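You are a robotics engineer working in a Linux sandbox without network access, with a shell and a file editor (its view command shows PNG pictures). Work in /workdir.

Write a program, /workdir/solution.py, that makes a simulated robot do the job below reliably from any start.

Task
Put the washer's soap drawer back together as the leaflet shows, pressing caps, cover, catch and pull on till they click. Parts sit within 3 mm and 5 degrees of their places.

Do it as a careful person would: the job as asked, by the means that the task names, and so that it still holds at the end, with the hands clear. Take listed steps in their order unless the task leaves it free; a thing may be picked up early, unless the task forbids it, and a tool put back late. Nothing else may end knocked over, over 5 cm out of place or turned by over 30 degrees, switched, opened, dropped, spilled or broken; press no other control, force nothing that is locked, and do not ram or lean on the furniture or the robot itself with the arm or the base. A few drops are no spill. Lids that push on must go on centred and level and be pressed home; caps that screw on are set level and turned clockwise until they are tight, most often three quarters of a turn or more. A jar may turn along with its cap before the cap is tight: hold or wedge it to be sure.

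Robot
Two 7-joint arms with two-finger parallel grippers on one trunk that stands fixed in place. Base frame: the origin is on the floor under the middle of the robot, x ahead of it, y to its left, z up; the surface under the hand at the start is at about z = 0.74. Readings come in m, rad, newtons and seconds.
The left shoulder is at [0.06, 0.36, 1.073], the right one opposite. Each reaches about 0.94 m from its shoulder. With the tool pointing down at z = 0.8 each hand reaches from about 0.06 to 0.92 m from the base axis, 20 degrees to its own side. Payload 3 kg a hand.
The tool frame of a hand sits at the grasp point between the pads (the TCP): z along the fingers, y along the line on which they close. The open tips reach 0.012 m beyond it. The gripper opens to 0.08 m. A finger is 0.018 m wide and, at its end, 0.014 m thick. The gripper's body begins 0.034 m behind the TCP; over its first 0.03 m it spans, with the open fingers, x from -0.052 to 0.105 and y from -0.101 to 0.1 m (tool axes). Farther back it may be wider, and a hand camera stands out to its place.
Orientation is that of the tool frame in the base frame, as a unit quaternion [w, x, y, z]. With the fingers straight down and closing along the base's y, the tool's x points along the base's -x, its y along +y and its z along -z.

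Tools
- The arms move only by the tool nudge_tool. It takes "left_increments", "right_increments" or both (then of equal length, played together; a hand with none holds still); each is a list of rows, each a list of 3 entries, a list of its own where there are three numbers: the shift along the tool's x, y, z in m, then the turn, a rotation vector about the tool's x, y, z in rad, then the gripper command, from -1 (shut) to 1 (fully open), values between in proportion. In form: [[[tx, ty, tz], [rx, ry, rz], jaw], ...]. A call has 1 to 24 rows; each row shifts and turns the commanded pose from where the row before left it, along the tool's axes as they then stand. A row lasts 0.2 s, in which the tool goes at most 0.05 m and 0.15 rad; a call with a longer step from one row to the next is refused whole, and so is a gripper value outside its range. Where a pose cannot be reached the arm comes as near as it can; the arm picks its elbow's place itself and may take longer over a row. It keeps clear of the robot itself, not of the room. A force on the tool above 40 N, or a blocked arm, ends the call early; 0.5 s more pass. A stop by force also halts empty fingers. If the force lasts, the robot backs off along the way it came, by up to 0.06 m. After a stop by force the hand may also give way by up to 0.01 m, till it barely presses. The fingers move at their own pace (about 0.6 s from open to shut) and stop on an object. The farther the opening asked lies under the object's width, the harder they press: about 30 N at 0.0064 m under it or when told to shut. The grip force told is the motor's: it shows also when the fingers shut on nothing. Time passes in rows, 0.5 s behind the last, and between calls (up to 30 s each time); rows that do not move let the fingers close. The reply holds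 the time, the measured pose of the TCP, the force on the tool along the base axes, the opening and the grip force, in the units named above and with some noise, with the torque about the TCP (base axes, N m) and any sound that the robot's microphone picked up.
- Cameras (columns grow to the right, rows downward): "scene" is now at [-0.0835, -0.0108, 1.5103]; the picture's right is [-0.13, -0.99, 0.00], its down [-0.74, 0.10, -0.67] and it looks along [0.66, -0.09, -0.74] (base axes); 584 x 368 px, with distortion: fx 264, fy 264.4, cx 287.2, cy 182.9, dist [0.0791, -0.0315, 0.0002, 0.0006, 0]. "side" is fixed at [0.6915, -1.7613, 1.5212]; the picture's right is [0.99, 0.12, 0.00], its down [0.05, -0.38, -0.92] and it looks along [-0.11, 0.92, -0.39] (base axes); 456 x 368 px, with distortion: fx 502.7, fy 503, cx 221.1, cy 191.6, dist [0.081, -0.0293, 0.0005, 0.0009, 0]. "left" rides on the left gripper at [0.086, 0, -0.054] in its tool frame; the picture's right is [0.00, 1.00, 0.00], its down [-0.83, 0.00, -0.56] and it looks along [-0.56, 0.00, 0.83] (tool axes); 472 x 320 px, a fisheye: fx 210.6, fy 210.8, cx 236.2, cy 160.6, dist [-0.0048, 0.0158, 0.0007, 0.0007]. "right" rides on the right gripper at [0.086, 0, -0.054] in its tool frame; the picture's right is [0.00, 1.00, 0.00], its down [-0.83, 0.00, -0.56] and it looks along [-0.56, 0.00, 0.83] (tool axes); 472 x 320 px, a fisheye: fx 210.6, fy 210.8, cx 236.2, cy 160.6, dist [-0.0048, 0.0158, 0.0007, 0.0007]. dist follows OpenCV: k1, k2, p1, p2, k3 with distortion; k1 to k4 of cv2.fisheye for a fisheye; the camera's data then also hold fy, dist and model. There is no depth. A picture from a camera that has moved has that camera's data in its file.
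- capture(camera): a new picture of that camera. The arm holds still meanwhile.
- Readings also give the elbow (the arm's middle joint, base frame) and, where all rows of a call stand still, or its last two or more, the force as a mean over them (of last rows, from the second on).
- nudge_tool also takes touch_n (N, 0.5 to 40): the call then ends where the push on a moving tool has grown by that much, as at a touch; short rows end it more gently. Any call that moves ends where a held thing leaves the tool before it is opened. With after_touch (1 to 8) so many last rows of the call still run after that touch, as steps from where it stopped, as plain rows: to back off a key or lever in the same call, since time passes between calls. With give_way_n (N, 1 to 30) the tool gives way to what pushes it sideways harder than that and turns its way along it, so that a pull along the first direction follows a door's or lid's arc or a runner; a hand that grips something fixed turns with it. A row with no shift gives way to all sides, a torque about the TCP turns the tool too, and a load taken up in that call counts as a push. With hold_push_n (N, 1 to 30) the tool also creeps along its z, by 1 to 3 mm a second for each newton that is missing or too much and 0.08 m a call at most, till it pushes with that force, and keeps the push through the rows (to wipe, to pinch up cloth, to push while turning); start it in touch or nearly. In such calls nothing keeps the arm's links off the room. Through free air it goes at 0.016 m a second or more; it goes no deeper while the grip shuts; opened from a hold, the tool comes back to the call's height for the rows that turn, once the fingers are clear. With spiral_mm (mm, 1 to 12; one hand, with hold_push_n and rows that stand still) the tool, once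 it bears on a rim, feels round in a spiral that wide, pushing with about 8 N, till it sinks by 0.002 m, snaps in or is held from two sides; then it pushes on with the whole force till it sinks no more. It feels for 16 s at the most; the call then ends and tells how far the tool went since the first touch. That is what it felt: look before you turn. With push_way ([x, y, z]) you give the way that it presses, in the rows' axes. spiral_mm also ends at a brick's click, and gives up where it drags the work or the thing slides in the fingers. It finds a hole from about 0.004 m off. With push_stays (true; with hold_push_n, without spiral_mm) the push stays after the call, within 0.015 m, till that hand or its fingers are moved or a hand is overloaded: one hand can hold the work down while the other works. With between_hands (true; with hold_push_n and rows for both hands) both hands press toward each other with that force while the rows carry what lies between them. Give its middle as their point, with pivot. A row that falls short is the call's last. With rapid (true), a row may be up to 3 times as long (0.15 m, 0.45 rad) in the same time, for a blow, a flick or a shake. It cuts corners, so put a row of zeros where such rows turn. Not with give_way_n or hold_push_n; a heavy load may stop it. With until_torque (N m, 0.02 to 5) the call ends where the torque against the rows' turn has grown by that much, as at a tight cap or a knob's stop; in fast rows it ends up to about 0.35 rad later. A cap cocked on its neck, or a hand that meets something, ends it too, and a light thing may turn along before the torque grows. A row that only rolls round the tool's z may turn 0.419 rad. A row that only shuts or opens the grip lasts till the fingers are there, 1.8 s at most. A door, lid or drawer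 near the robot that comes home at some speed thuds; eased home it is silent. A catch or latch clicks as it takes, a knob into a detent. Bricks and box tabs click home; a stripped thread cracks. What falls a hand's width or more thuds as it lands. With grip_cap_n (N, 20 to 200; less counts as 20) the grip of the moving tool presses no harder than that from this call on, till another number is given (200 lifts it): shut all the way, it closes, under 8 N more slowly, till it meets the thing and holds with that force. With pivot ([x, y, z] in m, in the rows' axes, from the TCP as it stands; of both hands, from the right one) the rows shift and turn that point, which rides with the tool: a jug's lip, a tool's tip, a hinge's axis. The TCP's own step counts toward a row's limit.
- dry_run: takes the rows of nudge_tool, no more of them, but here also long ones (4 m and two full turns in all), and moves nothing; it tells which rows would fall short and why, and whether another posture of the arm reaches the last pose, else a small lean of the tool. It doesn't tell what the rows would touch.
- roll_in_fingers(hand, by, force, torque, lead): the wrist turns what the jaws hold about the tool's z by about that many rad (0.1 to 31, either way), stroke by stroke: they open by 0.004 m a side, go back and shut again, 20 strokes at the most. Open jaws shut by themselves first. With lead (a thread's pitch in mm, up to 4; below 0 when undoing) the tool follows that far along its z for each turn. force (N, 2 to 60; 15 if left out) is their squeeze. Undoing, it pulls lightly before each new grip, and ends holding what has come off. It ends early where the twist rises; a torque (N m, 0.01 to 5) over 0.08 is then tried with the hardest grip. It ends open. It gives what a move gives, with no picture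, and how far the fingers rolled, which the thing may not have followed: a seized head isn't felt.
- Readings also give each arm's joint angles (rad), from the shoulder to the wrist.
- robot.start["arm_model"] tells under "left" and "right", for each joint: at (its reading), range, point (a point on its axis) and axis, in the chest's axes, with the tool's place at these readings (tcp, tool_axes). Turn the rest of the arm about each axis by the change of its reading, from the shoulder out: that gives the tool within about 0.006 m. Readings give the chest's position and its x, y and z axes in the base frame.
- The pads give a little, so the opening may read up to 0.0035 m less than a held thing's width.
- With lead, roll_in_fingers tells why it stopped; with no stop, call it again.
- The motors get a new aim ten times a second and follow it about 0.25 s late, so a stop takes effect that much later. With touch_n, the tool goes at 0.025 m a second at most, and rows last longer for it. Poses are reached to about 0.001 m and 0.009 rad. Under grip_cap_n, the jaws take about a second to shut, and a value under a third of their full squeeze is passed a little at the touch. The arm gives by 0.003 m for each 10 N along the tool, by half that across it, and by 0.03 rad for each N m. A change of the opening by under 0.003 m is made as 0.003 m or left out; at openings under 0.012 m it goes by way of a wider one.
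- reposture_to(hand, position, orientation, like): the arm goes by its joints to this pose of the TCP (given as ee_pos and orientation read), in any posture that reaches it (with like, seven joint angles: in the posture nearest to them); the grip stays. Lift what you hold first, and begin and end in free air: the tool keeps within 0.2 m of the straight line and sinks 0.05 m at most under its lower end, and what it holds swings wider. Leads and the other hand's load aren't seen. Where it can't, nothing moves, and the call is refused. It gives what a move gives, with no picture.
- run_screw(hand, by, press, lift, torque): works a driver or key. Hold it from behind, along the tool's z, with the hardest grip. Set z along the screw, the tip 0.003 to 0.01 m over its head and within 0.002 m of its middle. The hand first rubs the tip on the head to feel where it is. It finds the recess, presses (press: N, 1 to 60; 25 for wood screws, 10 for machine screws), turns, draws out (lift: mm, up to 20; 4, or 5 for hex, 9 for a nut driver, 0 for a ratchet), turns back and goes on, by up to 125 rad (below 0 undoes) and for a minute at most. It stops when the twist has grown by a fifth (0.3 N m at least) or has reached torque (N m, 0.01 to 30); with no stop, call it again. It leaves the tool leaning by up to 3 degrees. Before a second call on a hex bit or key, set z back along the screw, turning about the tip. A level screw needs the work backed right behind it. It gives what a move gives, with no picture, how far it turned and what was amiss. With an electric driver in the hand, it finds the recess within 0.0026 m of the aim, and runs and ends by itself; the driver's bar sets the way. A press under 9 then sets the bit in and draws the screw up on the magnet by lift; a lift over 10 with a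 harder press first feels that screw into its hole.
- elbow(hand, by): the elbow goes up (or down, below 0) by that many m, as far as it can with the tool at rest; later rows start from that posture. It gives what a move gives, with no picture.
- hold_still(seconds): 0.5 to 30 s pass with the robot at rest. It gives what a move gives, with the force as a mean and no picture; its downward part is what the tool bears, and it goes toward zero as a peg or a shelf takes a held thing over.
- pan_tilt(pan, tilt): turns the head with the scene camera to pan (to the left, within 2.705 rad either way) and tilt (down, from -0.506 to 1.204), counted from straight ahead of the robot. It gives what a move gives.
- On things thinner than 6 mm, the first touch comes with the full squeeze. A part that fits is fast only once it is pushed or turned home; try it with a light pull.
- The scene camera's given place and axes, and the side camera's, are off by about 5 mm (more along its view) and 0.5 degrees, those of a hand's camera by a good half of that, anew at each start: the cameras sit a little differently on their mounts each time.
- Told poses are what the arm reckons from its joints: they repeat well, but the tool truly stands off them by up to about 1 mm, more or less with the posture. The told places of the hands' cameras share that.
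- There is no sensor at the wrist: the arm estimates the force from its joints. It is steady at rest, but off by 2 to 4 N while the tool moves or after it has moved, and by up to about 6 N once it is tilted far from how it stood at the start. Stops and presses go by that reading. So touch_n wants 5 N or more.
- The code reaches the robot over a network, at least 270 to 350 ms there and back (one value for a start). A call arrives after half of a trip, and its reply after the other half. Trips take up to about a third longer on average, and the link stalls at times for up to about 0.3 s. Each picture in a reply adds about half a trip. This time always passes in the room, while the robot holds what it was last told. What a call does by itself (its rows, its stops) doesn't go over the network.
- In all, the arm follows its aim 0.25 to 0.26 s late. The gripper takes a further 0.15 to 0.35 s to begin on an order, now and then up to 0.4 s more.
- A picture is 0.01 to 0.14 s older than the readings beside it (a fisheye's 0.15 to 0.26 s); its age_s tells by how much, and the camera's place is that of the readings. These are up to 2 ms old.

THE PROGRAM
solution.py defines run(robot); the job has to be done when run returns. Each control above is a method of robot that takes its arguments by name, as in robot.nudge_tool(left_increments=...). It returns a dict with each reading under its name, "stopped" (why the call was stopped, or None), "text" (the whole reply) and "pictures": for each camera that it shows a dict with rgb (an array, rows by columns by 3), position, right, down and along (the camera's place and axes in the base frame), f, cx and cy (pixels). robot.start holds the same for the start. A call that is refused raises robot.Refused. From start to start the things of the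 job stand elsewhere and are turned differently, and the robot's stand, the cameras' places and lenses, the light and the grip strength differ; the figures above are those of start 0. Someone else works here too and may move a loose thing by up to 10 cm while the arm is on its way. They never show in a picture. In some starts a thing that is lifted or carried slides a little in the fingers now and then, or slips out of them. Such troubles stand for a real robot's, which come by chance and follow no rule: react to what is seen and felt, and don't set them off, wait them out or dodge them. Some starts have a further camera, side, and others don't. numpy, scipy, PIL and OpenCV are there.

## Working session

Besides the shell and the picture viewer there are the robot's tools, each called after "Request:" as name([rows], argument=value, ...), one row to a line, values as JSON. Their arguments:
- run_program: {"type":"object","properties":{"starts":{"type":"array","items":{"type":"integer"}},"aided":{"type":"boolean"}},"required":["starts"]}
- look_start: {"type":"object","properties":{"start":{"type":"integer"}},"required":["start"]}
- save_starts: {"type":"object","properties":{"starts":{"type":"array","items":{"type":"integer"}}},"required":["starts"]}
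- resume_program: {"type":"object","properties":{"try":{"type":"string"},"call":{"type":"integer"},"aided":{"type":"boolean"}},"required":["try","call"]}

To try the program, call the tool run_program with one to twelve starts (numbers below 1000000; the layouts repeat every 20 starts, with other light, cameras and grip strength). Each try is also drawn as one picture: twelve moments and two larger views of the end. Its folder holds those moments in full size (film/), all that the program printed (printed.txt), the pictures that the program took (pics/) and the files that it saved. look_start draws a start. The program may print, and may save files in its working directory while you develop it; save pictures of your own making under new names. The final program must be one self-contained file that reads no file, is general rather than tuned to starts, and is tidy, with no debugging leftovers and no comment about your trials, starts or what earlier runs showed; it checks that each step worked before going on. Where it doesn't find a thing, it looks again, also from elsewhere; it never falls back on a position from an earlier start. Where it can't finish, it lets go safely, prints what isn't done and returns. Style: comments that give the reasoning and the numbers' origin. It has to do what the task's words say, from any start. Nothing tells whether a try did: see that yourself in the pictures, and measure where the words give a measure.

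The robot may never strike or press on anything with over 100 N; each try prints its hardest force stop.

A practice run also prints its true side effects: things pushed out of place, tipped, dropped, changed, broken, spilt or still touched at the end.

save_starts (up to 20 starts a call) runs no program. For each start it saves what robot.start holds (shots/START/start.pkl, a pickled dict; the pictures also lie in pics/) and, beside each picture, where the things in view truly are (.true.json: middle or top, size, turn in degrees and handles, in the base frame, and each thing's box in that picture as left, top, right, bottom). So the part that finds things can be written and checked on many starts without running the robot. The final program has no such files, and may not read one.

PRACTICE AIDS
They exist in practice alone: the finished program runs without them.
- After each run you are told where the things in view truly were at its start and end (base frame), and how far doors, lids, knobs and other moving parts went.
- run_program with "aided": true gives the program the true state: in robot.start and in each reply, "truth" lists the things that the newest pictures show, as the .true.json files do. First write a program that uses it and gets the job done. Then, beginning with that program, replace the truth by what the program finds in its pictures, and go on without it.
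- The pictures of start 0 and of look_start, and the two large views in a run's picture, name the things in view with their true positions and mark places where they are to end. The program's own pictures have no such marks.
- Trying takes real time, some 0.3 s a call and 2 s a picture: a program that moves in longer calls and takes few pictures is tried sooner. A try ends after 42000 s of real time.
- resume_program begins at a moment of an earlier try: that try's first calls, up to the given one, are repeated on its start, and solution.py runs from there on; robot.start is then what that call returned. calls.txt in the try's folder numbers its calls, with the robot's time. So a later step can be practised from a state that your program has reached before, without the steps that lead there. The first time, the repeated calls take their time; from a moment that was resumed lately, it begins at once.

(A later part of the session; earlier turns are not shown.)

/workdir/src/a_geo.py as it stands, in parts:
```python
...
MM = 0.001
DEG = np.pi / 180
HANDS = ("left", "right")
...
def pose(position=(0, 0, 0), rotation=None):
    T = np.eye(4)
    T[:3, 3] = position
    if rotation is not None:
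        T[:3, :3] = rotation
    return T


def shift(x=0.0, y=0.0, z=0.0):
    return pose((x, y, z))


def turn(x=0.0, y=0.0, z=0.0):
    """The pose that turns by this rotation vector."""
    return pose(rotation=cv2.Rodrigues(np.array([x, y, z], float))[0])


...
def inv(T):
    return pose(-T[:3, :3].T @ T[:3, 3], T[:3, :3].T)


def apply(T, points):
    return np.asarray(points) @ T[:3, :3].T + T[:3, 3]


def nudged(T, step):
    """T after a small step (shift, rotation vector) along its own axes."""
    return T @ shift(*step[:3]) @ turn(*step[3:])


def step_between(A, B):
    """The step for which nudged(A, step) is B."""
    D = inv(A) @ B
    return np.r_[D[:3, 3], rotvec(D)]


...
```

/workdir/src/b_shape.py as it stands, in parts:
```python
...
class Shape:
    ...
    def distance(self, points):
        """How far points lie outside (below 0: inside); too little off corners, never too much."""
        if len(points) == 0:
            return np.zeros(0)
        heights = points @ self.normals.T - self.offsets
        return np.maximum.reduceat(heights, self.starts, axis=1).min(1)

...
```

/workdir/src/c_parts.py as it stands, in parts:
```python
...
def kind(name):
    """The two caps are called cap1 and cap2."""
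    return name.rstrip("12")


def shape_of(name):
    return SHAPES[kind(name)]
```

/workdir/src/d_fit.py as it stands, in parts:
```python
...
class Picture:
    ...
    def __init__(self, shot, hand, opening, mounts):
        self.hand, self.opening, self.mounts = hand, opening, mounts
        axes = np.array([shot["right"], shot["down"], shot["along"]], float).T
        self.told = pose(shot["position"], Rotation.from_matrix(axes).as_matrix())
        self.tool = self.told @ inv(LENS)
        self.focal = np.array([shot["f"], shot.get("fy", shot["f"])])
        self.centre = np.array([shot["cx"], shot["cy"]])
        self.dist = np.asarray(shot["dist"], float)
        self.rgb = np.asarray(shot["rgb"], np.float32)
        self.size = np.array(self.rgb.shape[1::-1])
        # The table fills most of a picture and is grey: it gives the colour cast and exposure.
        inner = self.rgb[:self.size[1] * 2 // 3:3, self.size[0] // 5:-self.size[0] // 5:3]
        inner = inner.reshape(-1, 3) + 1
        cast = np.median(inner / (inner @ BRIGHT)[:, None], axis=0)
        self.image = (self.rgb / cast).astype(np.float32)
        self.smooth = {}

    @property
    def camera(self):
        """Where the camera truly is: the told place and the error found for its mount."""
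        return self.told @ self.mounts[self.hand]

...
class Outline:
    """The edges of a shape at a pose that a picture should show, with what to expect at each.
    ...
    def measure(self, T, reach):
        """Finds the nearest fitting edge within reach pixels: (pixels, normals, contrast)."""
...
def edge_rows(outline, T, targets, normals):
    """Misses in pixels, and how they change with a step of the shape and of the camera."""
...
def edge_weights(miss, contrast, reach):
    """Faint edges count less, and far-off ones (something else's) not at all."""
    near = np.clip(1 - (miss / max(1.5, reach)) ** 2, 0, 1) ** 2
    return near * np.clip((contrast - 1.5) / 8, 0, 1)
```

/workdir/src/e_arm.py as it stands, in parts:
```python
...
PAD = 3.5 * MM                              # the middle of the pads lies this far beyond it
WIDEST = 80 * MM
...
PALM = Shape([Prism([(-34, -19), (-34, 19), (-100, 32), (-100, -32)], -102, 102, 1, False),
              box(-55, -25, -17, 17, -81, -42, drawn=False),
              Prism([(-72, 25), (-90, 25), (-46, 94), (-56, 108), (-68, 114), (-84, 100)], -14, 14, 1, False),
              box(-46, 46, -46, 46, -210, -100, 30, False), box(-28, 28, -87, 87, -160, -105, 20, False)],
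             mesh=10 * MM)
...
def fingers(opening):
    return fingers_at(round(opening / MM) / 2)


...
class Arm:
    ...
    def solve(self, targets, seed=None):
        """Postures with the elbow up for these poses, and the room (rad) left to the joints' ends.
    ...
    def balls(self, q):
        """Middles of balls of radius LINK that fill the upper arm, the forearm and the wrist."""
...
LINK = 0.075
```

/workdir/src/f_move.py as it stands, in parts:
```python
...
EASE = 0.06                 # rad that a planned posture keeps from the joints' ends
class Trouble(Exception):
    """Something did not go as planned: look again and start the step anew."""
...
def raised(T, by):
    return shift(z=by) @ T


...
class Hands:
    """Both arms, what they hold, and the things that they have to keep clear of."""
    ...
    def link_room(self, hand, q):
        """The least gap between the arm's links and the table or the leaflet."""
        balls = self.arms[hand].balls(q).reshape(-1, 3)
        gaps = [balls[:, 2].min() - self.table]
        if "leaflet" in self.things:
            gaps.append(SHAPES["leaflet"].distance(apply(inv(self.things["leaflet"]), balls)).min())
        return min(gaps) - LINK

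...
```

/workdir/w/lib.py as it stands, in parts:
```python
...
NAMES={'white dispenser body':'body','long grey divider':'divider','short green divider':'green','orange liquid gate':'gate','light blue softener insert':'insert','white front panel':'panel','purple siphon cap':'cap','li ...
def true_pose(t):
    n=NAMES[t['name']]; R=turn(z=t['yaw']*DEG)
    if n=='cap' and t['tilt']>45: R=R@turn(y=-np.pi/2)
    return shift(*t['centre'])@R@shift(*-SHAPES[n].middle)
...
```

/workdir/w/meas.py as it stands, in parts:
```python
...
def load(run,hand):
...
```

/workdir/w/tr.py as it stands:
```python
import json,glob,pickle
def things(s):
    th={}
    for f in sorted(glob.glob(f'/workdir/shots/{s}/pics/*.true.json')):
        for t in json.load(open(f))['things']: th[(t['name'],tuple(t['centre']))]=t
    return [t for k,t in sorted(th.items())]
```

Request:
run_program(starts=[101,102,103,104,105,106,107,108,109,110], aided=true)

```text
start 101: the program ran to its end; ended at 54 s after 30 calls; force stops 0; side effects: none; picture: runs/009_start101/film.png
truly, at the start (base frame, m): white dispenser body middle [0.556, -0.001, 0.766], turned -83.0 degrees; long grey divider middle [0.776, 0.401, 0.763], turned 108.0 degrees; short green divider middle [0.604, 0.339, 0.772], turned -23.0 degrees; orange liquid gate middle [0.557, 0.228, 0.776], turned -23.0 degrees; light blue softener insert middle [0.587, -0.366, 0.761], turned -63.0 degrees; white front panel middle [0.701, -0.255, 0.775], turned -89.0 degrees; purple siphon cap middle [0.751, -0.147, 0.749], turned 72.0 degrees; purple siphon cap middle [0.811, -0.31, 0.749], turned 0.0 degrees; light blue softener cover middle [0.858, -0.381, 0.753], turned -164.0 degrees; red release catch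 middle [0.743, 0.186, 0.751], turned -73.0 degrees; silver drawer pull middle [0.747, -0.012, 0.75], turned 102.0 degrees; wooden drying rack middle [0.613, 0.27, 0.751], turned -113.0 degrees
truly, at the end (base frame, m): white dispenser body middle [0.556, -0.001, 0.766], turned -83.0 degrees; long grey divider middle [0.776, 0.401, 0.763], turned 108.0 degrees; short green divider middle [0.604, 0.339, 0.772], turned -23.0 degrees; orange liquid gate middle [0.557, 0.228, 0.776], turned -23.0 degrees; light blue softener insert middle [0.587, -0.366, 0.761], turned -63.0 degrees; white front panel middle [0.701, -0.255, 0.775], turned -89.0 degrees; purple siphon cap middle [0.751, -0.147, 0.749], turned 72.0 degrees; purple siphon cap middle [0.811, -0.31, 0.749], turned 0.0 degrees; light blue softener cover middle [0.858, -0.381, 0.753], turned -164.0 degrees; red release catch middle [0.743, 0.186, 0.751], turned -73.0 degrees; silver drawer pull middle [0.747, -0.012, 0.75], turned 102.0 degrees; wooden drying rack middle [0.613, 0.27, 0.751], turned -113.0 degrees

start 102: the program ran to its end; ended at 51 s after 30 calls; force stops 0; side effects: none; picture: runs/009_start102/film.png
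truly, at the start (base frame, m): white dispenser body middle [0.488, -0.101, 0.766], turned -118.0 degrees; long grey divider middle [0.476, 0.298, 0.763], turned 105.0 degrees; short green divider middle [0.64, 0.206, 0.772], turned 0.0 degrees; orange liquid gate middle [0.64, 0.086, 0.776], turned 0.0 degrees; light blue softener insert middle [0.409, -0.298, 0.761], turned 9.0 degrees; white front panel middle [0.615, -0.53, 0.775], turned -143.0 degrees; purple siphon cap middle [0.77, 0.124, 0.749], turned -174.0 degrees; light blue softener cover middle [0.709, -0.382, 0.753], turned 153.0 degrees; red release catch middle [0.739, -0.256, 0.751], turned -3.0 degrees; silver drawer pull middle [0.662, -0.222, 0.75], turned -3.0 degrees
truly, at the end (base frame, m): white dispenser body middle [0.488, -0.101, 0.766], turned -118.0 degrees; long grey divider middle [0.476, 0.298, 0.763], turned 105.0 degrees; short green divider middle [0.64, 0.206, 0.772], turned 0.0 degrees; orange liquid gate middle [0.64, 0.086, 0.776], turned 0.0 degrees; light blue softener insert middle [0.409, -0.298, 0.761], turned 9.0 degrees; white front panel middle [0.615, -0.53, 0.775], turned -143.0 degrees; purple siphon cap middle [0.77, 0.124, 0.749], turned -174.0 degrees; light blue softener cover middle [0.709, -0.382, 0.753], turned 153.0 degrees; red release catch middle [0.739, -0.256, 0.751], turned -3.0 degrees; silver drawer pull middle [0.662, -0.222, 0.75], turned -3.0 degrees

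start 103: the program ran to its end; ended at 57 s after 30 calls; force stops 0; side effects: none; picture: runs/009_start103/film.png
truly, at the start (base frame, m): white dispenser body middle [0.587, -0.049, 0.766], turned -156.0 degrees; long grey divider middle [0.576, 0.4, 0.763], turned -60.0 degrees; short green divider middle [0.7, 0.264, 0.772], turned 19.0 degrees; orange liquid gate middle [0.74, 0.151, 0.776], turned 19.0 degrees; light blue softener insert middle [0.788, -0.601, 0.761], turned 15.0 degrees; white front panel middle [0.582, -0.315, 0.775], turned -119.0 degrees; purple siphon cap middle [0.633, -0.205, 0.749], turned 123.0 degrees; purple siphon cap middle [0.802, -0.243, 0.749], turned 146.0 degrees; light blue softener cover middle [0.825, -0.456, 0.753], turned 170.0 degrees; red release catch middle [0.697, -0.326, 0.751], turned -147.0 degrees; silver drawer pull middle [0.768, -0.152, 0.75], turned -16.0 degrees
truly, at the end (base frame, m): white dispenser body middle [0.587, -0.049, 0.766], turned -156.0 degrees; long grey divider middle [0.576, 0.4, 0.763], turned -60.0 degrees; short green divider middle [0.7, 0.264, 0.772], turned 19.0 degrees; orange liquid gate middle [0.74, 0.151, 0.776], turned 19.0 degrees; light blue softener insert middle [0.788, -0.601, 0.761], turned 15.0 degrees; white front panel middle [0.582, -0.315, 0.775], turned -119.0 degrees; purple siphon cap middle [0.633, -0.205, 0.749], turned 123.0 degrees; purple siphon cap middle [0.802, -0.243, 0.749], turned 146.0 degrees; light blue softener cover middle [0.825, -0.456, 0.753], turned 170.0 degrees; red release catch middle [0.697, -0.326, 0.751], turned -147.0 degrees; silver drawer pull middle [0.768, -0.152, 0.75], turned -16.0 degrees

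start 104: the program ran to its end; ended at 60 s after 30 calls; force stops 0; side effects: none; picture: runs/009_start104/film.png
truly, at the start (base frame, m): white dispenser body middle [0.615, 0.001, 0.766], turned -26.0 degrees; long grey divider middle [0.68, 0.152, 0.763], turned -5.0 degrees; short green divider middle [0.627, 0.399, 0.772], turned 10.0 degrees; orange liquid gate middle [0.649, 0.281, 0.776], turned 10.0 degrees; light blue softener insert middle [0.674, -0.275, 0.761], turned -103.0 degrees; white front panel middle [0.696, -0.464, 0.775], turned 157.0 degrees; purple siphon cap middle [0.83, 0.225, 0.749], turned 30.0 degrees; purple siphon cap middle [0.789, 0.072, 0.749], turned 73.0 degrees; light blue softener cover middle [0.845, -0.277, 0.753], turned 159.0 degrees; red release catch middle [0.76, -0.191, 0.751], turned -169.0 degrees; silver drawer pull middle [0.549, -0.189, 0.75], turned -28.0 degrees; wooden drying rack middle [0.672, 0.346, 0.751], turned -80.0 degrees
truly, at the end (base frame, m): white dispenser body middle [0.615, 0.001, 0.766], turned -26.0 degrees; long grey divider middle [0.68, 0.152, 0.763], turned -5.0 degrees; short green divider middle [0.627, 0.399, 0.772], turned 10.0 degrees; orange liquid gate middle [0.649, 0.281, 0.776], turned 10.0 degrees; light blue softener insert middle [0.674, -0.275, 0.761], turned -103.0 degrees; white front panel middle [0.696, -0.464, 0.775], turned 157.0 degrees; purple siphon cap middle [0.83, 0.225, 0.749], turned 30.0 degrees; purple siphon cap middle [0.789, 0.072, 0.749], turned 73.0 degrees; light blue softener cover middle [0.845, -0.277, 0.753], turned 159.0 degrees; red release catch middle [0.76, -0.191, 0.751], turned -169.0 degrees; silver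 drawer pull middle [0.549, -0.189, 0.75], turned -28.0 degrees; wooden drying rack middle [0.672, 0.346, 0.751], turned -80.0 degrees

start 105: the program ran to its end; ended at 57 s after 31 calls; force stops 0; side effects: none; picture: runs/009_start105/film.png
truly, at the start (base frame, m): white dispenser body middle [0.476, -0.058, 0.766], turned 52.0 degrees; long grey divider middle [0.784, 0.31, 0.763], turned -93.0 degrees; short green divider middle [0.63, 0.41, 0.772], turned 0.0 degrees; orange liquid gate middle [0.63, 0.29, 0.776], turned 0.0 degrees; light blue softener insert middle [0.433, -0.275, 0.761], turned -164.0 degrees; white front panel middle [0.765, -0.411, 0.775], turned -75.0 degrees; purple siphon cap middle [0.508, 0.394, 0.749], turned -133.0 degrees; purple siphon cap middle [0.664, 0.075, 0.749], turned -14.0 degrees; light blue softener cover middle [0.802, -0.289, 0.753], turned 3.0 degrees; red release catch middle [0.705, -0.01, 0.751], turned -168.0 degrees; silver drawer pull middle [0.73, -0.134, 0.75], turned 136.0 degrees; wooden drying rack middle [0.665, 0.35, 0.751], turned -90.0 degrees; leaflet middle [0.95, 0.04, 0.873], turned -94.0 degrees
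truly, at the end (base frame, m): white dispenser body middle [0.476, -0.058, 0.766], turned 52.0 degrees; long grey divider middle [0.784, 0.31, 0.763], turned -93.0 degrees; short green divider middle [0.63, 0.41, 0.772], turned 0.0 degrees; orange liquid gate middle [0.63, 0.29, 0.776], turned 0.0 degrees; light blue softener insert middle [0.433, -0.275, 0.761], turned -164.0 degrees; white front panel middle [0.765, -0.411, 0.775], turned -75.0 degrees; purple siphon cap middle [0.508, 0.394, 0.749], turned -133.0 degrees; purple siphon cap middle [0.664, 0.075, 0.749], turned -14.0 degrees; light blue softener cover middle [0.802, -0.289, 0.753], turned 3.0 degrees; red release catch middle [0.705, -0.01, 0.751], turned -168.0 degrees; silver drawer pull middle [0.73, -0.134, 0.75], turned 136.0 degrees; wooden drying rack middle [0.665, 0.35, 0.751], turned -90.0 degrees

start 106: the program ran to its end; ended at 53 s after 28 calls; force stops 0; side effects: none; picture: runs/009_start106/film.png
truly, at the start (base frame, m): white dispenser body middle [0.61, 0.121, 0.766], turned -17.0 degrees; long grey divider middle [0.542, 0.394, 0.763], turned 83.0 degrees; short green divider middle [0.611, 0.443, 0.772], turned 14.0 degrees; orange liquid gate middle [0.641, 0.327, 0.776], turned 14.0 degrees; light blue softener insert middle [0.537, -0.253, 0.761], turned -115.0 degrees; white front panel middle [0.614, -0.424, 0.775], turned 179.0 degrees; purple siphon cap middle [0.773, 0.26, 0.749], turned -63.0 degrees; purple siphon cap middle [0.794, 0.043, 0.749], turned 67.0 degrees; light blue softener cover middle [0.734, -0.23, 0.753], turned -119.0 degrees; red release catch middle [0.793, 0.111, 0.751], turned -153.0 degrees; silver drawer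 pull middle [0.473, -0.082, 0.75], turned 58.0 degrees; wooden drying rack middle [0.66, 0.394, 0.751], turned -76.0 degrees; leaflet middle [0.948, 0.098, 0.873], turned -83.0 degrees
truly, at the end (base frame, m): white dispenser body middle [0.61, 0.121, 0.766], turned -17.0 degrees; long grey divider middle [0.542, 0.394, 0.763], turned 83.0 degrees; short green divider middle [0.611, 0.443, 0.772], turned 14.0 degrees; orange liquid gate middle [0.641, 0.327, 0.776], turned 14.0 degrees; light blue softener insert middle [0.537, -0.253, 0.761], turned -115.0 degrees; white front panel middle [0.614, -0.424, 0.775], turned 179.0 degrees; purple siphon cap middle [0.773, 0.26, 0.749], turned -63.0 degrees; purple siphon cap middle [0.794, 0.043, 0.749], turned 67.0 degrees; light blue softener cover middle [0.734, -0.23, 0.753], turned -119.0 degrees; red release catch middle [0.793, 0.111, 0.751], turned -153.0 degrees; silver drawer pull middle [0.473, -0.082, 0.75], turned 58.0 degrees; wooden drying rack middle [0.66, 0.394, 0.751], turned -76.0 degrees

start 107: the program ran to its end; ended at 52 s after 30 calls; force stops 0; side effects: none; picture: runs/009_start107/film.png
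truly, at the start (base frame, m): white dispenser body middle [0.58, 0.015, 0.766], turned -89.0 degrees; long grey divider middle [0.425, 0.167, 0.763], turned -111.0 degrees; short green divider middle [0.641, 0.362, 0.772], turned -3.0 degrees; orange liquid gate middle [0.635, 0.242, 0.776], turned -3.0 degrees; light blue softener insert middle [0.463, -0.188, 0.761], turned 28.0 degrees; white front panel middle [0.538, -0.547, 0.775], turned 26.0 degrees; purple siphon cap middle [0.713, 0.149, 0.749], turned -21.0 degrees; purple siphon cap middle [0.693, -0.018, 0.749], turned 40.0 degrees; light blue softener cover middle [0.699, -0.369, 0.753], turned 109.0 degrees; red release catch middle [0.742, -0.199, 0.751], turned 34.0 degrees; silver drawer pull middle [0.77, -0.029, 0.75], turned 33.0 degrees; wooden drying rack middle [0.673, 0.3, 0.751], turned -93.0 degrees; leaflet middle [0.94, -0.041, 0.873], turned -96.0 degrees
truly, at the end (base frame, m): white dispenser body middle [0.58, 0.015, 0.766], turned -89.0 degrees; long grey divider middle [0.425, 0.167, 0.763], turned -111.0 degrees; short green divider middle [0.641, 0.362, 0.772], turned -3.0 degrees; orange liquid gate middle [0.635, 0.242, 0.776], turned -3.0 degrees; light blue softener insert middle [0.463, -0.188, 0.761], turned 28.0 degrees; white front panel middle [0.538, -0.547, 0.775], turned 26.0 degrees; purple siphon cap middle [0.713, 0.149, 0.749], turned -21.0 degrees; purple siphon cap middle [0.693, -0.018, 0.749], turned 40.0 degrees; light blue softener cover middle [0.699, -0.369, 0.753], turned 109.0 degrees; red release catch middle [0.742, -0.199, 0.751], turned 34.0 degrees; silver drawer pull middle [0.77, -0.029, 0.75], turned 33.0 degrees; wooden drying rack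 middle [0.673, 0.3, 0.751], turned -93.0 degrees

start 108: the program ran to its end; ended at 56 s after 30 calls; force stops 0; side effects: none; picture: runs/009_start108/film.png
truly, at the start (base frame, m): white dispenser body middle [0.551, 0.006, 0.766], turned -5.0 degrees; long grey divider middle [0.762, 0.231, 0.763], turned 98.0 degrees; short green divider middle [0.553, 0.33, 0.772], turned 31.0 degrees; orange liquid gate middle [0.614, 0.227, 0.776], turned 31.0 degrees; light blue softener insert middle [0.449, -0.366, 0.761], turned -54.0 degrees; white front panel middle [0.783, -0.537, 0.775], turned -119.0 degrees; purple siphon cap middle [0.485, -0.104, 0.749], turned 41.0 degrees; purple siphon cap middle [0.717, -0.034, 0.749], turned -80.0 degrees; light blue softener cover middle [0.681, -0.341, 0.753], turned 133.0 degrees; red release catch middle [0.67, -0.1, 0.751], turned 87.0 degrees; silver drawer pull middle [0.641, -0.215, 0.75], turned -44.0 degrees; wooden drying rack middle [0.613, 0.297, 0.751], turned -59.0 degrees
truly, at the end (base frame, m): white dispenser body middle [0.551, 0.006, 0.766], turned -5.0 degrees; long grey divider middle [0.762, 0.231, 0.763], turned 98.0 degrees; short green divider middle [0.553, 0.33, 0.772], turned 31.0 degrees; orange liquid gate middle [0.614, 0.227, 0.776], turned 31.0 degrees; light blue softener insert middle [0.449, -0.366, 0.761], turned -54.0 degrees; white front panel middle [0.783, -0.537, 0.775], turned -119.0 degrees; purple siphon cap middle [0.485, -0.104, 0.749], turned 41.0 degrees; purple siphon cap middle [0.717, -0.034, 0.749], turned -80.0 degrees; light blue softener cover middle [0.681, -0.341, 0.753], turned 133.0 degrees; red release catch middle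 [0.67, -0.1, 0.751], turned 87.0 degrees; silver drawer pull middle [0.641, -0.215, 0.75], turned -44.0 degrees; wooden drying rack middle [0.613, 0.297, 0.751], turned -59.0 degrees

start 109: the program ran to its end; ended at 52 s after 28 calls; force stops 0; side effects: none; picture: runs/009_start109/film.png
truly, at the start (base frame, m): white dispenser body middle [0.593, -0.13, 0.766], turned 69.0 degrees; long grey divider middle [0.888, 0.141, 0.769], turned -97.0 degrees; short green divider middle [0.803, 0.223, 0.772], turned -3.0 degrees; orange liquid gate middle [0.798, 0.103, 0.776], turned -3.0 degrees; light blue softener insert middle [0.823, -0.336, 0.761], turned 132.0 degrees; white front panel middle [0.724, -0.6, 0.775], turned -100.0 degrees; purple siphon cap middle [0.767, 0.004, 0.749], turned 163.0 degrees; purple siphon cap middle [0.73, -0.361, 0.749], turned -73.0 degrees; light blue softener cover middle [0.703, -0.45, 0.753], turned -2.0 degrees; red release catch middle [0.807, -0.091, 0.751], turned 116.0 degrees; silver drawer pull middle [0.858, -0.171, 0.75], turned -114.0 degrees; wooden drying rack middle [0.835, 0.162, 0.751], turned -93.0 degrees
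truly, at the end (base frame, m): white dispenser body middle [0.593, -0.13, 0.766], turned 69.0 degrees; long grey divider middle [0.888, 0.141, 0.769], turned -97.0 degrees; short green divider middle [0.803, 0.223, 0.772], turned -3.0 degrees; orange liquid gate middle [0.798, 0.103, 0.776], turned -3.0 degrees; light blue softener insert middle [0.823, -0.336, 0.761], turned 132.0 degrees; white front panel middle [0.724, -0.6, 0.775], turned -100.0 degrees; purple siphon cap middle [0.767, 0.004, 0.749], turned 163.0 degrees; purple siphon cap middle [0.73, -0.361, 0.749], turned -73.0 degrees; light blue softener cover middle [0.703, -0.45, 0.753], turned -2.0 degrees; red release catch middle [0.807, -0.091, 0.751], turned 116.0 degrees; silver drawer pull middle [0.858, -0.171, 0.75], turned -114.0 degrees

start 110: the program ran to its end; ended at 53 s after 30 calls; force stops 0; side effects: none; picture: runs/009_start110/film.png
truly, at the start (base frame, m): white dispenser body middle [0.494, 0.137, 0.766], turned -76.0 degrees; long grey divider middle [0.753, 0.421, 0.768], turned -141.0 degrees; short green divider middle [0.638, 0.424, 0.772], turned -1.0 degrees; orange liquid gate middle [0.637, 0.303, 0.776], turned -1.0 degrees; light blue softener insert middle [0.55, -0.453, 0.761], turned -57.0 degrees; white front panel middle [0.515, -0.178, 0.775], turned 20.0 degrees; purple siphon cap middle [0.799, 0.178, 0.749], turned -171.0 degrees; purple siphon cap middle [0.802, 0.22, 0.749], turned 83.0 degrees; light blue softener cover middle [0.769, -0.3, 0.753], turned -150.0 degrees; red release catch middle [0.623, -0.033, 0.751], turned -124.0 degrees; silver drawer pull middle [0.657, 0.185, 0.75], turned -63.0 degrees; wooden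 drying rack middle [0.673, 0.363, 0.751], turned -91.0 degrees
truly, at the end (base frame, m): white dispenser body middle [0.494, 0.137, 0.766], turned -76.0 degrees; long grey divider middle [0.753, 0.421, 0.768], turned -141.0 degrees; short green divider middle [0.638, 0.424, 0.772], turned -1.0 degrees; orange liquid gate middle [0.637, 0.303, 0.776], turned -1.0 degrees; light blue softener insert middle [0.55, -0.453, 0.761], turned -57.0 degrees; white front panel middle [0.515, -0.178, 0.775], turned 20.0 degrees; purple siphon cap middle [0.799, 0.178, 0.749], turned -171.0 degrees; purple siphon cap middle [0.802, 0.22, 0.749], turned 83.0 degrees; light blue softener cover middle [0.769, -0.3, 0.753], turned -150.0 degrees; red release catch middle [0.623, -0.033, 0.751], turned -124.0 degrees; silver drawer pull middle [0.657, 0.185, 0.75], turned -63.0 degrees; wooden drying rack middle [0.673, 0.363, 0.751], turned -91.0 degrees
```

```bash
ls /workdir/runs; df -h /workdir | tail -1; du -sh /workdir/runs
```

```text
002_start7
003_start7
004_start12
005_start12
005_start8
007_start12
008_start0
009_start101
009_start102
009_start103
009_start104
009_start105
009_start106
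009_start107
009_start108
009_start109
009_start110
/dev/vda        252G  1.7G   80G   3% /
256M	/workdir/runs
```

```bash
cd /workdir; cat >> src/d_fit.py <<'E'


class Guess:
    """A pose that is to be fitted, and how far (mm, degrees) it may be off along a frame's axes."""

    def __init__(self, name, T, spread, frame=None):
        self.name, self.shape, self.prior, self.T = name, shape_of(name), T, T
        C = inv(T) @ (shift(*apply(T, self.shape.middle)) if frame is None else frame)
        R = C[:3, :3].T
        self.root = np.block([[R, R @ np.cross(C[:3, 3], np.eye(3))], [np.zeros((3, 3)), R]])
        self.root /= (np.array(spread) * np.repeat([MM, DEG], 3))[:, None]
        self.support, self.count = [], []       # for each picture: the share of its edges found, and how many


def adjust(guesses, pictures, blockers, reaches=(8, 5, 3, 2, 2), slack=None, mount=None):
    """Fits poses to the edges in pictures by reweighted least squares.

    blockers lists for each picture the other (shape, pose) that may hide something. Each picture's
    camera may shift by its slack (mm); with mount, that hand's camera is calibrated as well.
    """
    first = 6 * len(guesses)
    size = first + 6 * len(pictures) + 6
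    slack = [0.2] * len(pictures) if slack is None else slack
    for picture in pictures:
        picture.slip = np.eye(4)
    for reach in reaches:
        H, g = np.zeros((size, size)), np.zeros(size)

        def pull(at, root, off):
            H[at:at + 6, at:at + 6] += root.T @ root
            g[at:at + 6] -= root.T @ root @ off

        for i, guess in enumerate(guesses):
            pull(6 * i, guess.root, step_between(guess.prior, guess.T))
            guess.support, guess.count = np.zeros(len(pictures)), np.zeros(len(pictures))
            rest = [(b.shape, b.T) for b in guesses if b is not guess]
            for j, picture in enumerate(pictures):
                outline = Outline(guess.shape, guess.T, picture, rest + blockers[j])
                if len(outline) < 4:
                    continue
                targets, normals, contrast = outline.measure(guess.T, reach)
                miss, of_shape, of_camera = edge_rows(outline, guess.T, targets, normals)
                weight = edge_weights(miss, contrast, reach)
                J = np.zeros((len(miss), size))
                J[:, 6 * i:6 * i + 6], J[:, first + 6 * j:first + 6 * j + 6] = of_shape, of_camera
                J[:, -6:] = of_camera * (picture.hand == mount)
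                H += J.T @ (J * weight[:, None])
                g += J.T @ (weight * miss)
                guess.support[j], guess.count[j] = weight.mean(), len(weight)
        for j, picture in enumerate(pictures):
            pull(first + 6 * j, np.diag(np.repeat([1 / MM, 5 / DEG], 3)) / slack[j],
                 step_between(np.eye(4), picture.slip))
        mounts = pictures[0].mounts
        pull(size - 6, np.diag(np.repeat([1 / (3 * MM), 1 / (0.4 * DEG)], 3)),
             step_between(np.eye(4), mounts.get(mount, np.eye(4))))
        steps = np.linalg.solve(H, g).reshape(-1, 6)
        for guess, step in zip(guesses, steps):
            guess.T = nudged(guess.T, step)
        for picture, step in zip(pictures, steps[len(guesses):]):
            picture.slip = nudged(picture.slip, step)
        if mount:
            mounts[mount] = nudged(mounts[mount], steps[-1])
E
python3 - <<'E'
s=open('/workdir/src/d_fit.py').read()
s=s.replace("        self.smooth = {}\n","        self.smooth = {}\n        self.slip = np.eye(4)\n")
s=s.replace('''the told place and the error found for its mount."""
        return self.told @ self.mounts[self.hand]''','''the told place, its mount's error and this picture's own."""
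        return self.told @ self.mounts[self.hand] @ self.slip''')
open('/workdir/src/d_fit.py','w').write(s)
E
cat > src/h_plan.py <<'E'


# ----------------------------------------------------------------------------
# Choosing grasps, and places to put a part down for a new grasp.
# ----------------------------------------------------------------------------

# Where each part belongs (mm): on which part, and where in that part's frame.
SEATS = {"divider": ("body", (0, 0, 2.5)), "green": ("body", (31, 31, 2.5)), "gate": ("body", (-31, -31, 2.5)),
         "insert": ("body", (-42.5, 31, 2.5)), "cap1": ("insert", (-28.1, 0, 7)), "cap2": ("body", (75, 31, 11)),
         "cover": ("insert", (0, 0, 34.6)), "catch": ("body", (-92.3, -31, 35.5)),
         "panel": ("body", (130.5, 0, 0)), "pull": ("panel", (19.3, 0, 21.7))}
HOVER = 57 * MM             # a part waits with its foot this high: 5 mm over the body's rim

# How many turns about its upright axis leave a part looking the same.
FOLD = {"insert": 1, "panel": 1, "cap": 12}

# Where the pads' middle may go (mm), along which axis they close, and how thick the part is there.
PINCHES = {"divider": [((x, 0, 38), 1, 3.6) for x in (0, 55, -55, 95, -95)],
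           "green": [((0, 0, 43), 0, 3.6)], "gate": [((0, 0, 52), 0, 3.6)],
           "insert": [((20.1, 0, 28.5), 0, 3.2)], "cap": [((0, 0, 20), 1, 18)],
           "cover": [((0, 0, 20.5), 1, 7)], "catch": [((0, 0, 19), 1, 20), ((0, 0, 19), 0, 30)],
           "panel": [((0, 0, 64), 0, 20)], "pull": [((0, 0, 22), 0, 17)]}


def twins(name):
    count = FOLD.get(kind(name), 2)
    return [turn(z=2 * np.pi * i / count) for i in range(count)]


@lru_cache(None)
def grasps(part):
    """All grasps of a part: the tool's poses in its frame, the widths, and what speaks against each."""
    poses, widths, costs = [], [], []
    for rank, (point, axis, width) in enumerate(PINCHES[part]):
        for y in (np.eye(3)[axis], -np.eye(3)[axis]):
            z = np.eye(3)[0] if axis == 2 else -np.eye(3)[2]
            for pitch in np.arange(-180, 180, 5):
                for back in (0, 4, 8):
                    poses.append(pose(np.array(point) * MM, np.c_[np.cross(y, z), y, z])
                                 @ turn(y=pitch * DEG) @ shift(z=-PAD - back * MM))
                    widths.append(width * MM)
                    costs.append(0.5 * rank + 0.15 * back)
    return np.array(poses), np.array(widths), np.array(costs)


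class Carry:
    """One move of a part: which hand takes it how, and the pose in which it lets it go."""

    def __init__(self, hand, grasp, width, start, opening, end, final):
        self.hand, self.grasp, self.width, self.start = hand, grasp, width, start
        self.opening, self.end, self.final = opening, end, final


class Planner:
    def __init__(self, hands):
        self.hands = hands

    def seat(self, name):
        base, place = SEATS[name]
        return self.hands.things[base] @ shift(*np.array(place) * MM)

    def effort(self, hand, tools):
        """How awkward these poses of the tool are: infinite where it is out of reach or in the table."""
        hands, efforts = self.hands, np.full(len(tools), np.inf)
        lows = [(tools[:, 2, :3] @ shape.corners.T).min(1) + tools[:, 2, 3] - hands.table
                for shape in (PALM, fingers(40 * MM))]
        some = np.flatnonzero((lows[0] > 5 * MM) & (lows[1] > 1.5 * MM))
        if len(some):
            q, room = hands.arms[hand].solve(tools[some])
            lean = np.arccos(np.clip(-tools[some, 2, 2], -1, 1))
            low = hands.arms[hand].balls(q)[:, :, 2].min(1) - LINK - hands.table
            efforts[some] = np.where((room > EASE) & (low > 0.01), 3 * lean + 4 * np.maximum(0.4 - room, 0), np.inf)
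        return efforts

    def opening(self, hand, name, T, grasp, width, plays=(12, 8, 5, 3)):
        """The widest opening with which the hand comes down to this grasp freely, or None."""
        hands, tool, things = self.hands, T @ grasp, {**self.hands.things, name: T}
        lifts = (0, 0.015, 0.03, 0.06, 0.1)
        if (min(hands.room([(PALM, raised(tool, z))], things=things) for z in lifts) < 4 * MM
                or hands.link_room(hand, hands.arms[hand].solve(tool)[0]) < 0.01):
            return None
        for play in plays:
            opening = min(width + 2 * play * MM, WIDEST)
            solids = [[(fingers(opening), raised(tool, z))] for z in lifts[:3]]
            if all(hands.room(s, things=things) > 1.2 * MM for s in solids):
                return opening
        return None

    def efforts(self, hand, name, poses):
        """For each grasp, the least effort among these poses of the part, and which pose that is."""
        table = np.array([self.effort(hand, T @ grasps(kind(name))[0]) for T in poses])
        return table

    def carries(self, name, start, ends, final):
        """The feasible ways to carry a part from a pose to one of several, the easiest first."""
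        poses, widths, costs = grasps(kind(name))
        starts, found = [start @ twin for twin in twins(name)], []
        for hand in HANDS:
            picks = np.array([self.effort(hand, T @ poses) for T in starts])
            some = np.flatnonzero(np.isfinite(picks).any(0))
            if len(some):
                puts = np.array([self.effort(hand, T @ poses[some]) + extra for T, extra in ends])
                total = picks[:, None, some] + puts[None] + costs[some]
                found += [(total[i, j, k], hand, some[k], i, j) for i, j, k in np.argwhere(np.isfinite(total))]
        known = {}
        for _, hand, k, i, j in sorted(found):
            for key, T, plays in (((hand, k, "start", i), starts[i], (12, 8, 5, 3)), ((hand, k, "end", j), ends[j][0], (3,))):
                if key not in known:
                    known[key] = self.opening(hand, name, T, poses[k], widths[k], plays)
                if known[key] is None:
                    break
            else:
                yield Carry(hand, poses[k], widths[k], starts[i], known[hand, k, "start", i], ends[j][0], final)

    def direct(self, name, start):
        seat = self.seat(name)
        if name == "pull":
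            seat = raised(seat, 37 * MM)
        if start[2, 2] < 0.9:
            return None
        ends = [(seat @ twin, 0) for twin in twins(name)[::3 if kind(name) == "cap" else 1]]
        return next(self.carries(name, start, ends, True), None)

    def spots(self, name):
        """Free places on the table that both hands reach, the best first."""
        hands, shape = self.hands, shape_of(name)
        grid = np.array([(x, y, hands.table + 0.01) for x in np.arange(0.38, 0.67, 0.02)
                         for y in np.arange(-0.3, 0.31, 0.02)])
        free = np.min([shape_of(n).distance(apply(inv(T), grid)) for n, T in hands.things.items() if n != name], 0)
        free -= np.linalg.norm((shape.hi - shape.lo)[:2]) / 2
        merit = np.minimum(free, 0.12) - 0.2 * np.hypot(grid[:, 0] - 0.48, 0.7 * grid[:, 1])
        merit[free < 0.03] = -np.inf
        for _ in range(3):
            if np.isfinite(merit.max()):
                spot = grid[np.argmax(merit)]
                merit[np.linalg.norm(grid - spot, axis=1) < 0.15] = -np.inf
                yield spot

    def resting(self, name, spot, R):
        """The pose of a part, turned by R, that touches the table under a spot."""
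        shape = shape_of(name)
        return shift(*spot[:2] - apply(R, shape.middle)[:2], self.hands.table - apply(R, shape.corners)[:, 2].min()) @ R

    def relays(self, name, start, upright):
        """Carries to a free spot, with the pose in which the part then comes to rest."""
        level = np.eye(4) if upright else pose(rotation=start[:3, :3])
        tilts = (0, 5, -5, 10, -10, 15, -15) if upright and start[2, 2] < 0.9 else (0,)
        for spot in self.spots(name):
            options = [(turn(z=yaw * DEG) @ level, tilt) for yaw in range(0, 360, 30) for tilt in tilts]
            ends = [(self.resting(name, spot, R @ turn(y=tilt * DEG)), 0.1 * abs(tilt)) for R, tilt in options]
            tried = set()
            for carry in self.carries(name, start, ends, False):
                j = next(j for j, (T, _) in enumerate(ends) if T is carry.end)
                if j // len(tilts) not in tried:
                    tried.add(j // len(tilts))
                    yield carry, self.resting(name, spot, options[j][0])

    def plan(self, name, start, moves):
        """The first carry of a way to the part's seat in so many carries."""
        if moves == 1:
            return self.direct(name, start)
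        for carry, rest in self.relays(name, start, upright=moves == 2):
            if self.plan(name, rest, moves - 1):
                return carry
        return None

    def next_carry(self, name):
        for moves in (1, 2, 3):
            carry = self.plan(name, self.hands.things[name], moves)
            if carry:
                return carry
        raise Trouble("no grasp within reach")
E
cat > w/t3.py <<'E'
exec(open('/workdir/w/lib.py').read())
exec(open('/workdir/w/tr.py').read())
import time
class R: pass
for s in map(int,sys.argv[1:]):
    r=R(); r.start=pickle.load(open(f'shots/{s}/start.pkl','rb'))
    h=Hands(r); P=Planner(h); k=0
    for t in things(s):
        n=NAMES[t['name']]
        if n=='cap': k+=1; n+=str(k)
        h.things[n]=true_pose(t)
        if n=='divider': h.things[n][2,3]=t['foot_top_z'][0]+0.003*(t['tilt']>0)
    h.things.setdefault('leaflet',shift(0.97,h.things['body'][1,3]*.7,0.74)@turn(z=-np.pi/2))
    out=[]
    for n in SEATS:
        t0=time.time(); txt=''
        for it in range(4):
            try: c=P.next_carry(n)
            except Trouble: txt+='FAIL'; break
            lean=lambda T:round(np.arcsin((T@c.grasp)[2,0])/DEG)
            txt+=f'{c.hand[0]}{lean(c.start) or ""}'+('' if c.final else f'>{lean(c.end)} ')
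            if c.final: break
            E=c.end
            if E[2,2]>0.9: E=P.resting(n,E[:3,3],turn(z=np.arctan2(-E[0,1],E[1,1])))
            h.things[n]=E
        h.things[n]=P.seat(n)
        out.append(f'{n}:{txt}({time.time()-t0:.0f}s)')
    print(s,' '.join(out),flush=True)
E
timeout 550 python3 w/t3.py $(seq 0 19)
```

```text
0 divider:l(1s) green:l(0s) gate:l(0s) insert:r(0s) cap1:l-30>55 l(2s) cap2:r-30>55 l(3s) cover:r(0s) catch:r(0s) panel:r(0s) pull:r(0s)
1 divider:l(1s) green:l(0s) gate:l(0s) insert:r(0s) cap1:r10>10 l45>-35 l(6s) cap2:r>0 l45>-35 l(8s) cover:r-5(0s) catch:l(0s) panel:r(0s) pull:r(0s)
2 divider:l(1s) green:l(0s) gate:l(0s) insert:l(0s) cap1:l>0 l-30>55 r(6s) cap2:FAIL(1s) cover:r(0s) catch:r(0s) panel:r(0s) pull:r(0s)
3 divider:l(1s) green:l(0s) gate:l(0s) insert:r(0s) cap1:r15>15 l45>-35 l(9s) cap2:r>0 l-25>55 l(6s) cover:r(0s) catch:r(0s) panel:r(0s) pull:r(0s)
4 divider:l(1s) green:l(0s) gate:l(0s) insert:r(0s) cap1:r-25>55 l(2s) cap2:l-30>55 l(2s) cover:r(0s) catch:r(0s) panel:r(0s) pull:r(0s)
5 divider:l(0s) green:l(0s) gate:l(0s) insert:l(0s) cap1:l-30>55 r(2s) cap2:r>0 r45>-35 r(9s) cover:FAIL(4s) catch:l(0s) panel:r(0s) pull:r(0s)
6 divider:l(1s) green:l(0s) gate:l(0s) insert:r(0s) cap1:l-25>55 l(2s) cap2:FAIL(3s) cover:r(0s) catch:l(0s) panel:r-5(0s) pull:l(0s)
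7 divider:r(1s) green:l(0s) gate:l(0s) insert:l(0s) cap1:FAIL(7s) cap2:l>0 l45>-35 l(10s) cover:r(0s) catch:r(0s) panel:r(0s) pull:r(0s)
8 divider:l(1s) green:l(0s) gate:l(0s) insert:r(0s) cap1:l45>-35 l(3s) cap2:FAIL(5s) cover:r(0s) catch:l(0s) panel:r(0s) pull:r(0s)
9 divider:FAIL(3s) green:l(0s) gate:l(0s) insert:r(0s) cap1:r45>-35 l(2s) cap2:l5>5 l45>-35 l(6s) cover:r(0s) catch:r-5(1s) panel:r(0s) pull:r-20(0s)
10 divider:l(1s) green:l(0s) gate:l(0s) insert:r(0s) cap1:FAIL(2s) cap2:FAIL(3s) cover:r(0s) catch:r(0s) panel:l(0s) pull:l(0s)
11 divider:l(1s) green:l(0s) gate:l(0s) insert:l(0s) cap1:l>0 l45>-35 l(10s) cap2:FAIL(7s) cover:r(0s) catch:l-5(0s) panel:r(0s) pull:FAIL(1s)
12 divider:r(1s) green:l(0s) gate:l(0s) insert:r5(0s) cap1:l-30>55 l(3s) cap2:l-25>55 l(2s) cover:r(0s) catch:r(0s) panel:r(0s) pull:r(0s)
13 divider:l(1s) green:l(0s) gate:l(0s) insert:r(0s) cap1:l40>-35 l(3s) cap2:l>0 l45>-35 l(6s) cover:r(0s) catch:r(0s) panel:r(0s) pull:l(0s)
14 divider:l(1s) green:l(0s) gate:l(0s) insert:r(0s) cap1:FAIL(5s) cap2:l10>10 l-30>55 l(6s) cover:FAIL(4s) catch:l-5(0s) panel:r(0s) pull:r(0s)
15 divider:l(1s) green:l(0s) gate:l(0s) insert:r(0s) cap1:r-30>55 l(3s) cap2:l-30>55 l(3s) cover:r(0s) catch:r(0s) panel:r5(0s) pull:FAIL(4s)
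16 divider:l(1s) green:l(0s) gate:l(0s) insert:r(0s) cap1:l>0 l45>-35 l(11s) cap2:r45>-35 l(3s) cover:r(0s) catch:l(0s) panel:r(0s) pull:r(0s)
17 divider:l(1s) green:l(0s) gate:l(0s) insert:r(0s) cap1:r-20>55 l(2s) cap2:l>0 l45>-35 l(7s) cover:r(0s) catch:r(0s) panel:r(0s) pull:r(0s)
18 divider:l(1s) green:l(0s) gate:l(0s) insert:l(0s) cap1:FAIL(6s) cap2:l45>-35 l(2s) cover:l(0s) catch:l(0s) panel:r(0s) pull:r(0s)
19 divider:l(1s) green:l(0s) gate:l(0s) insert:r(0s) cap1:l-30>55 l(2s) cap2:r-30>55 l(3s) cover:r(0s) catch:r(1s) panel:r(0s) pull:l(0s)
```

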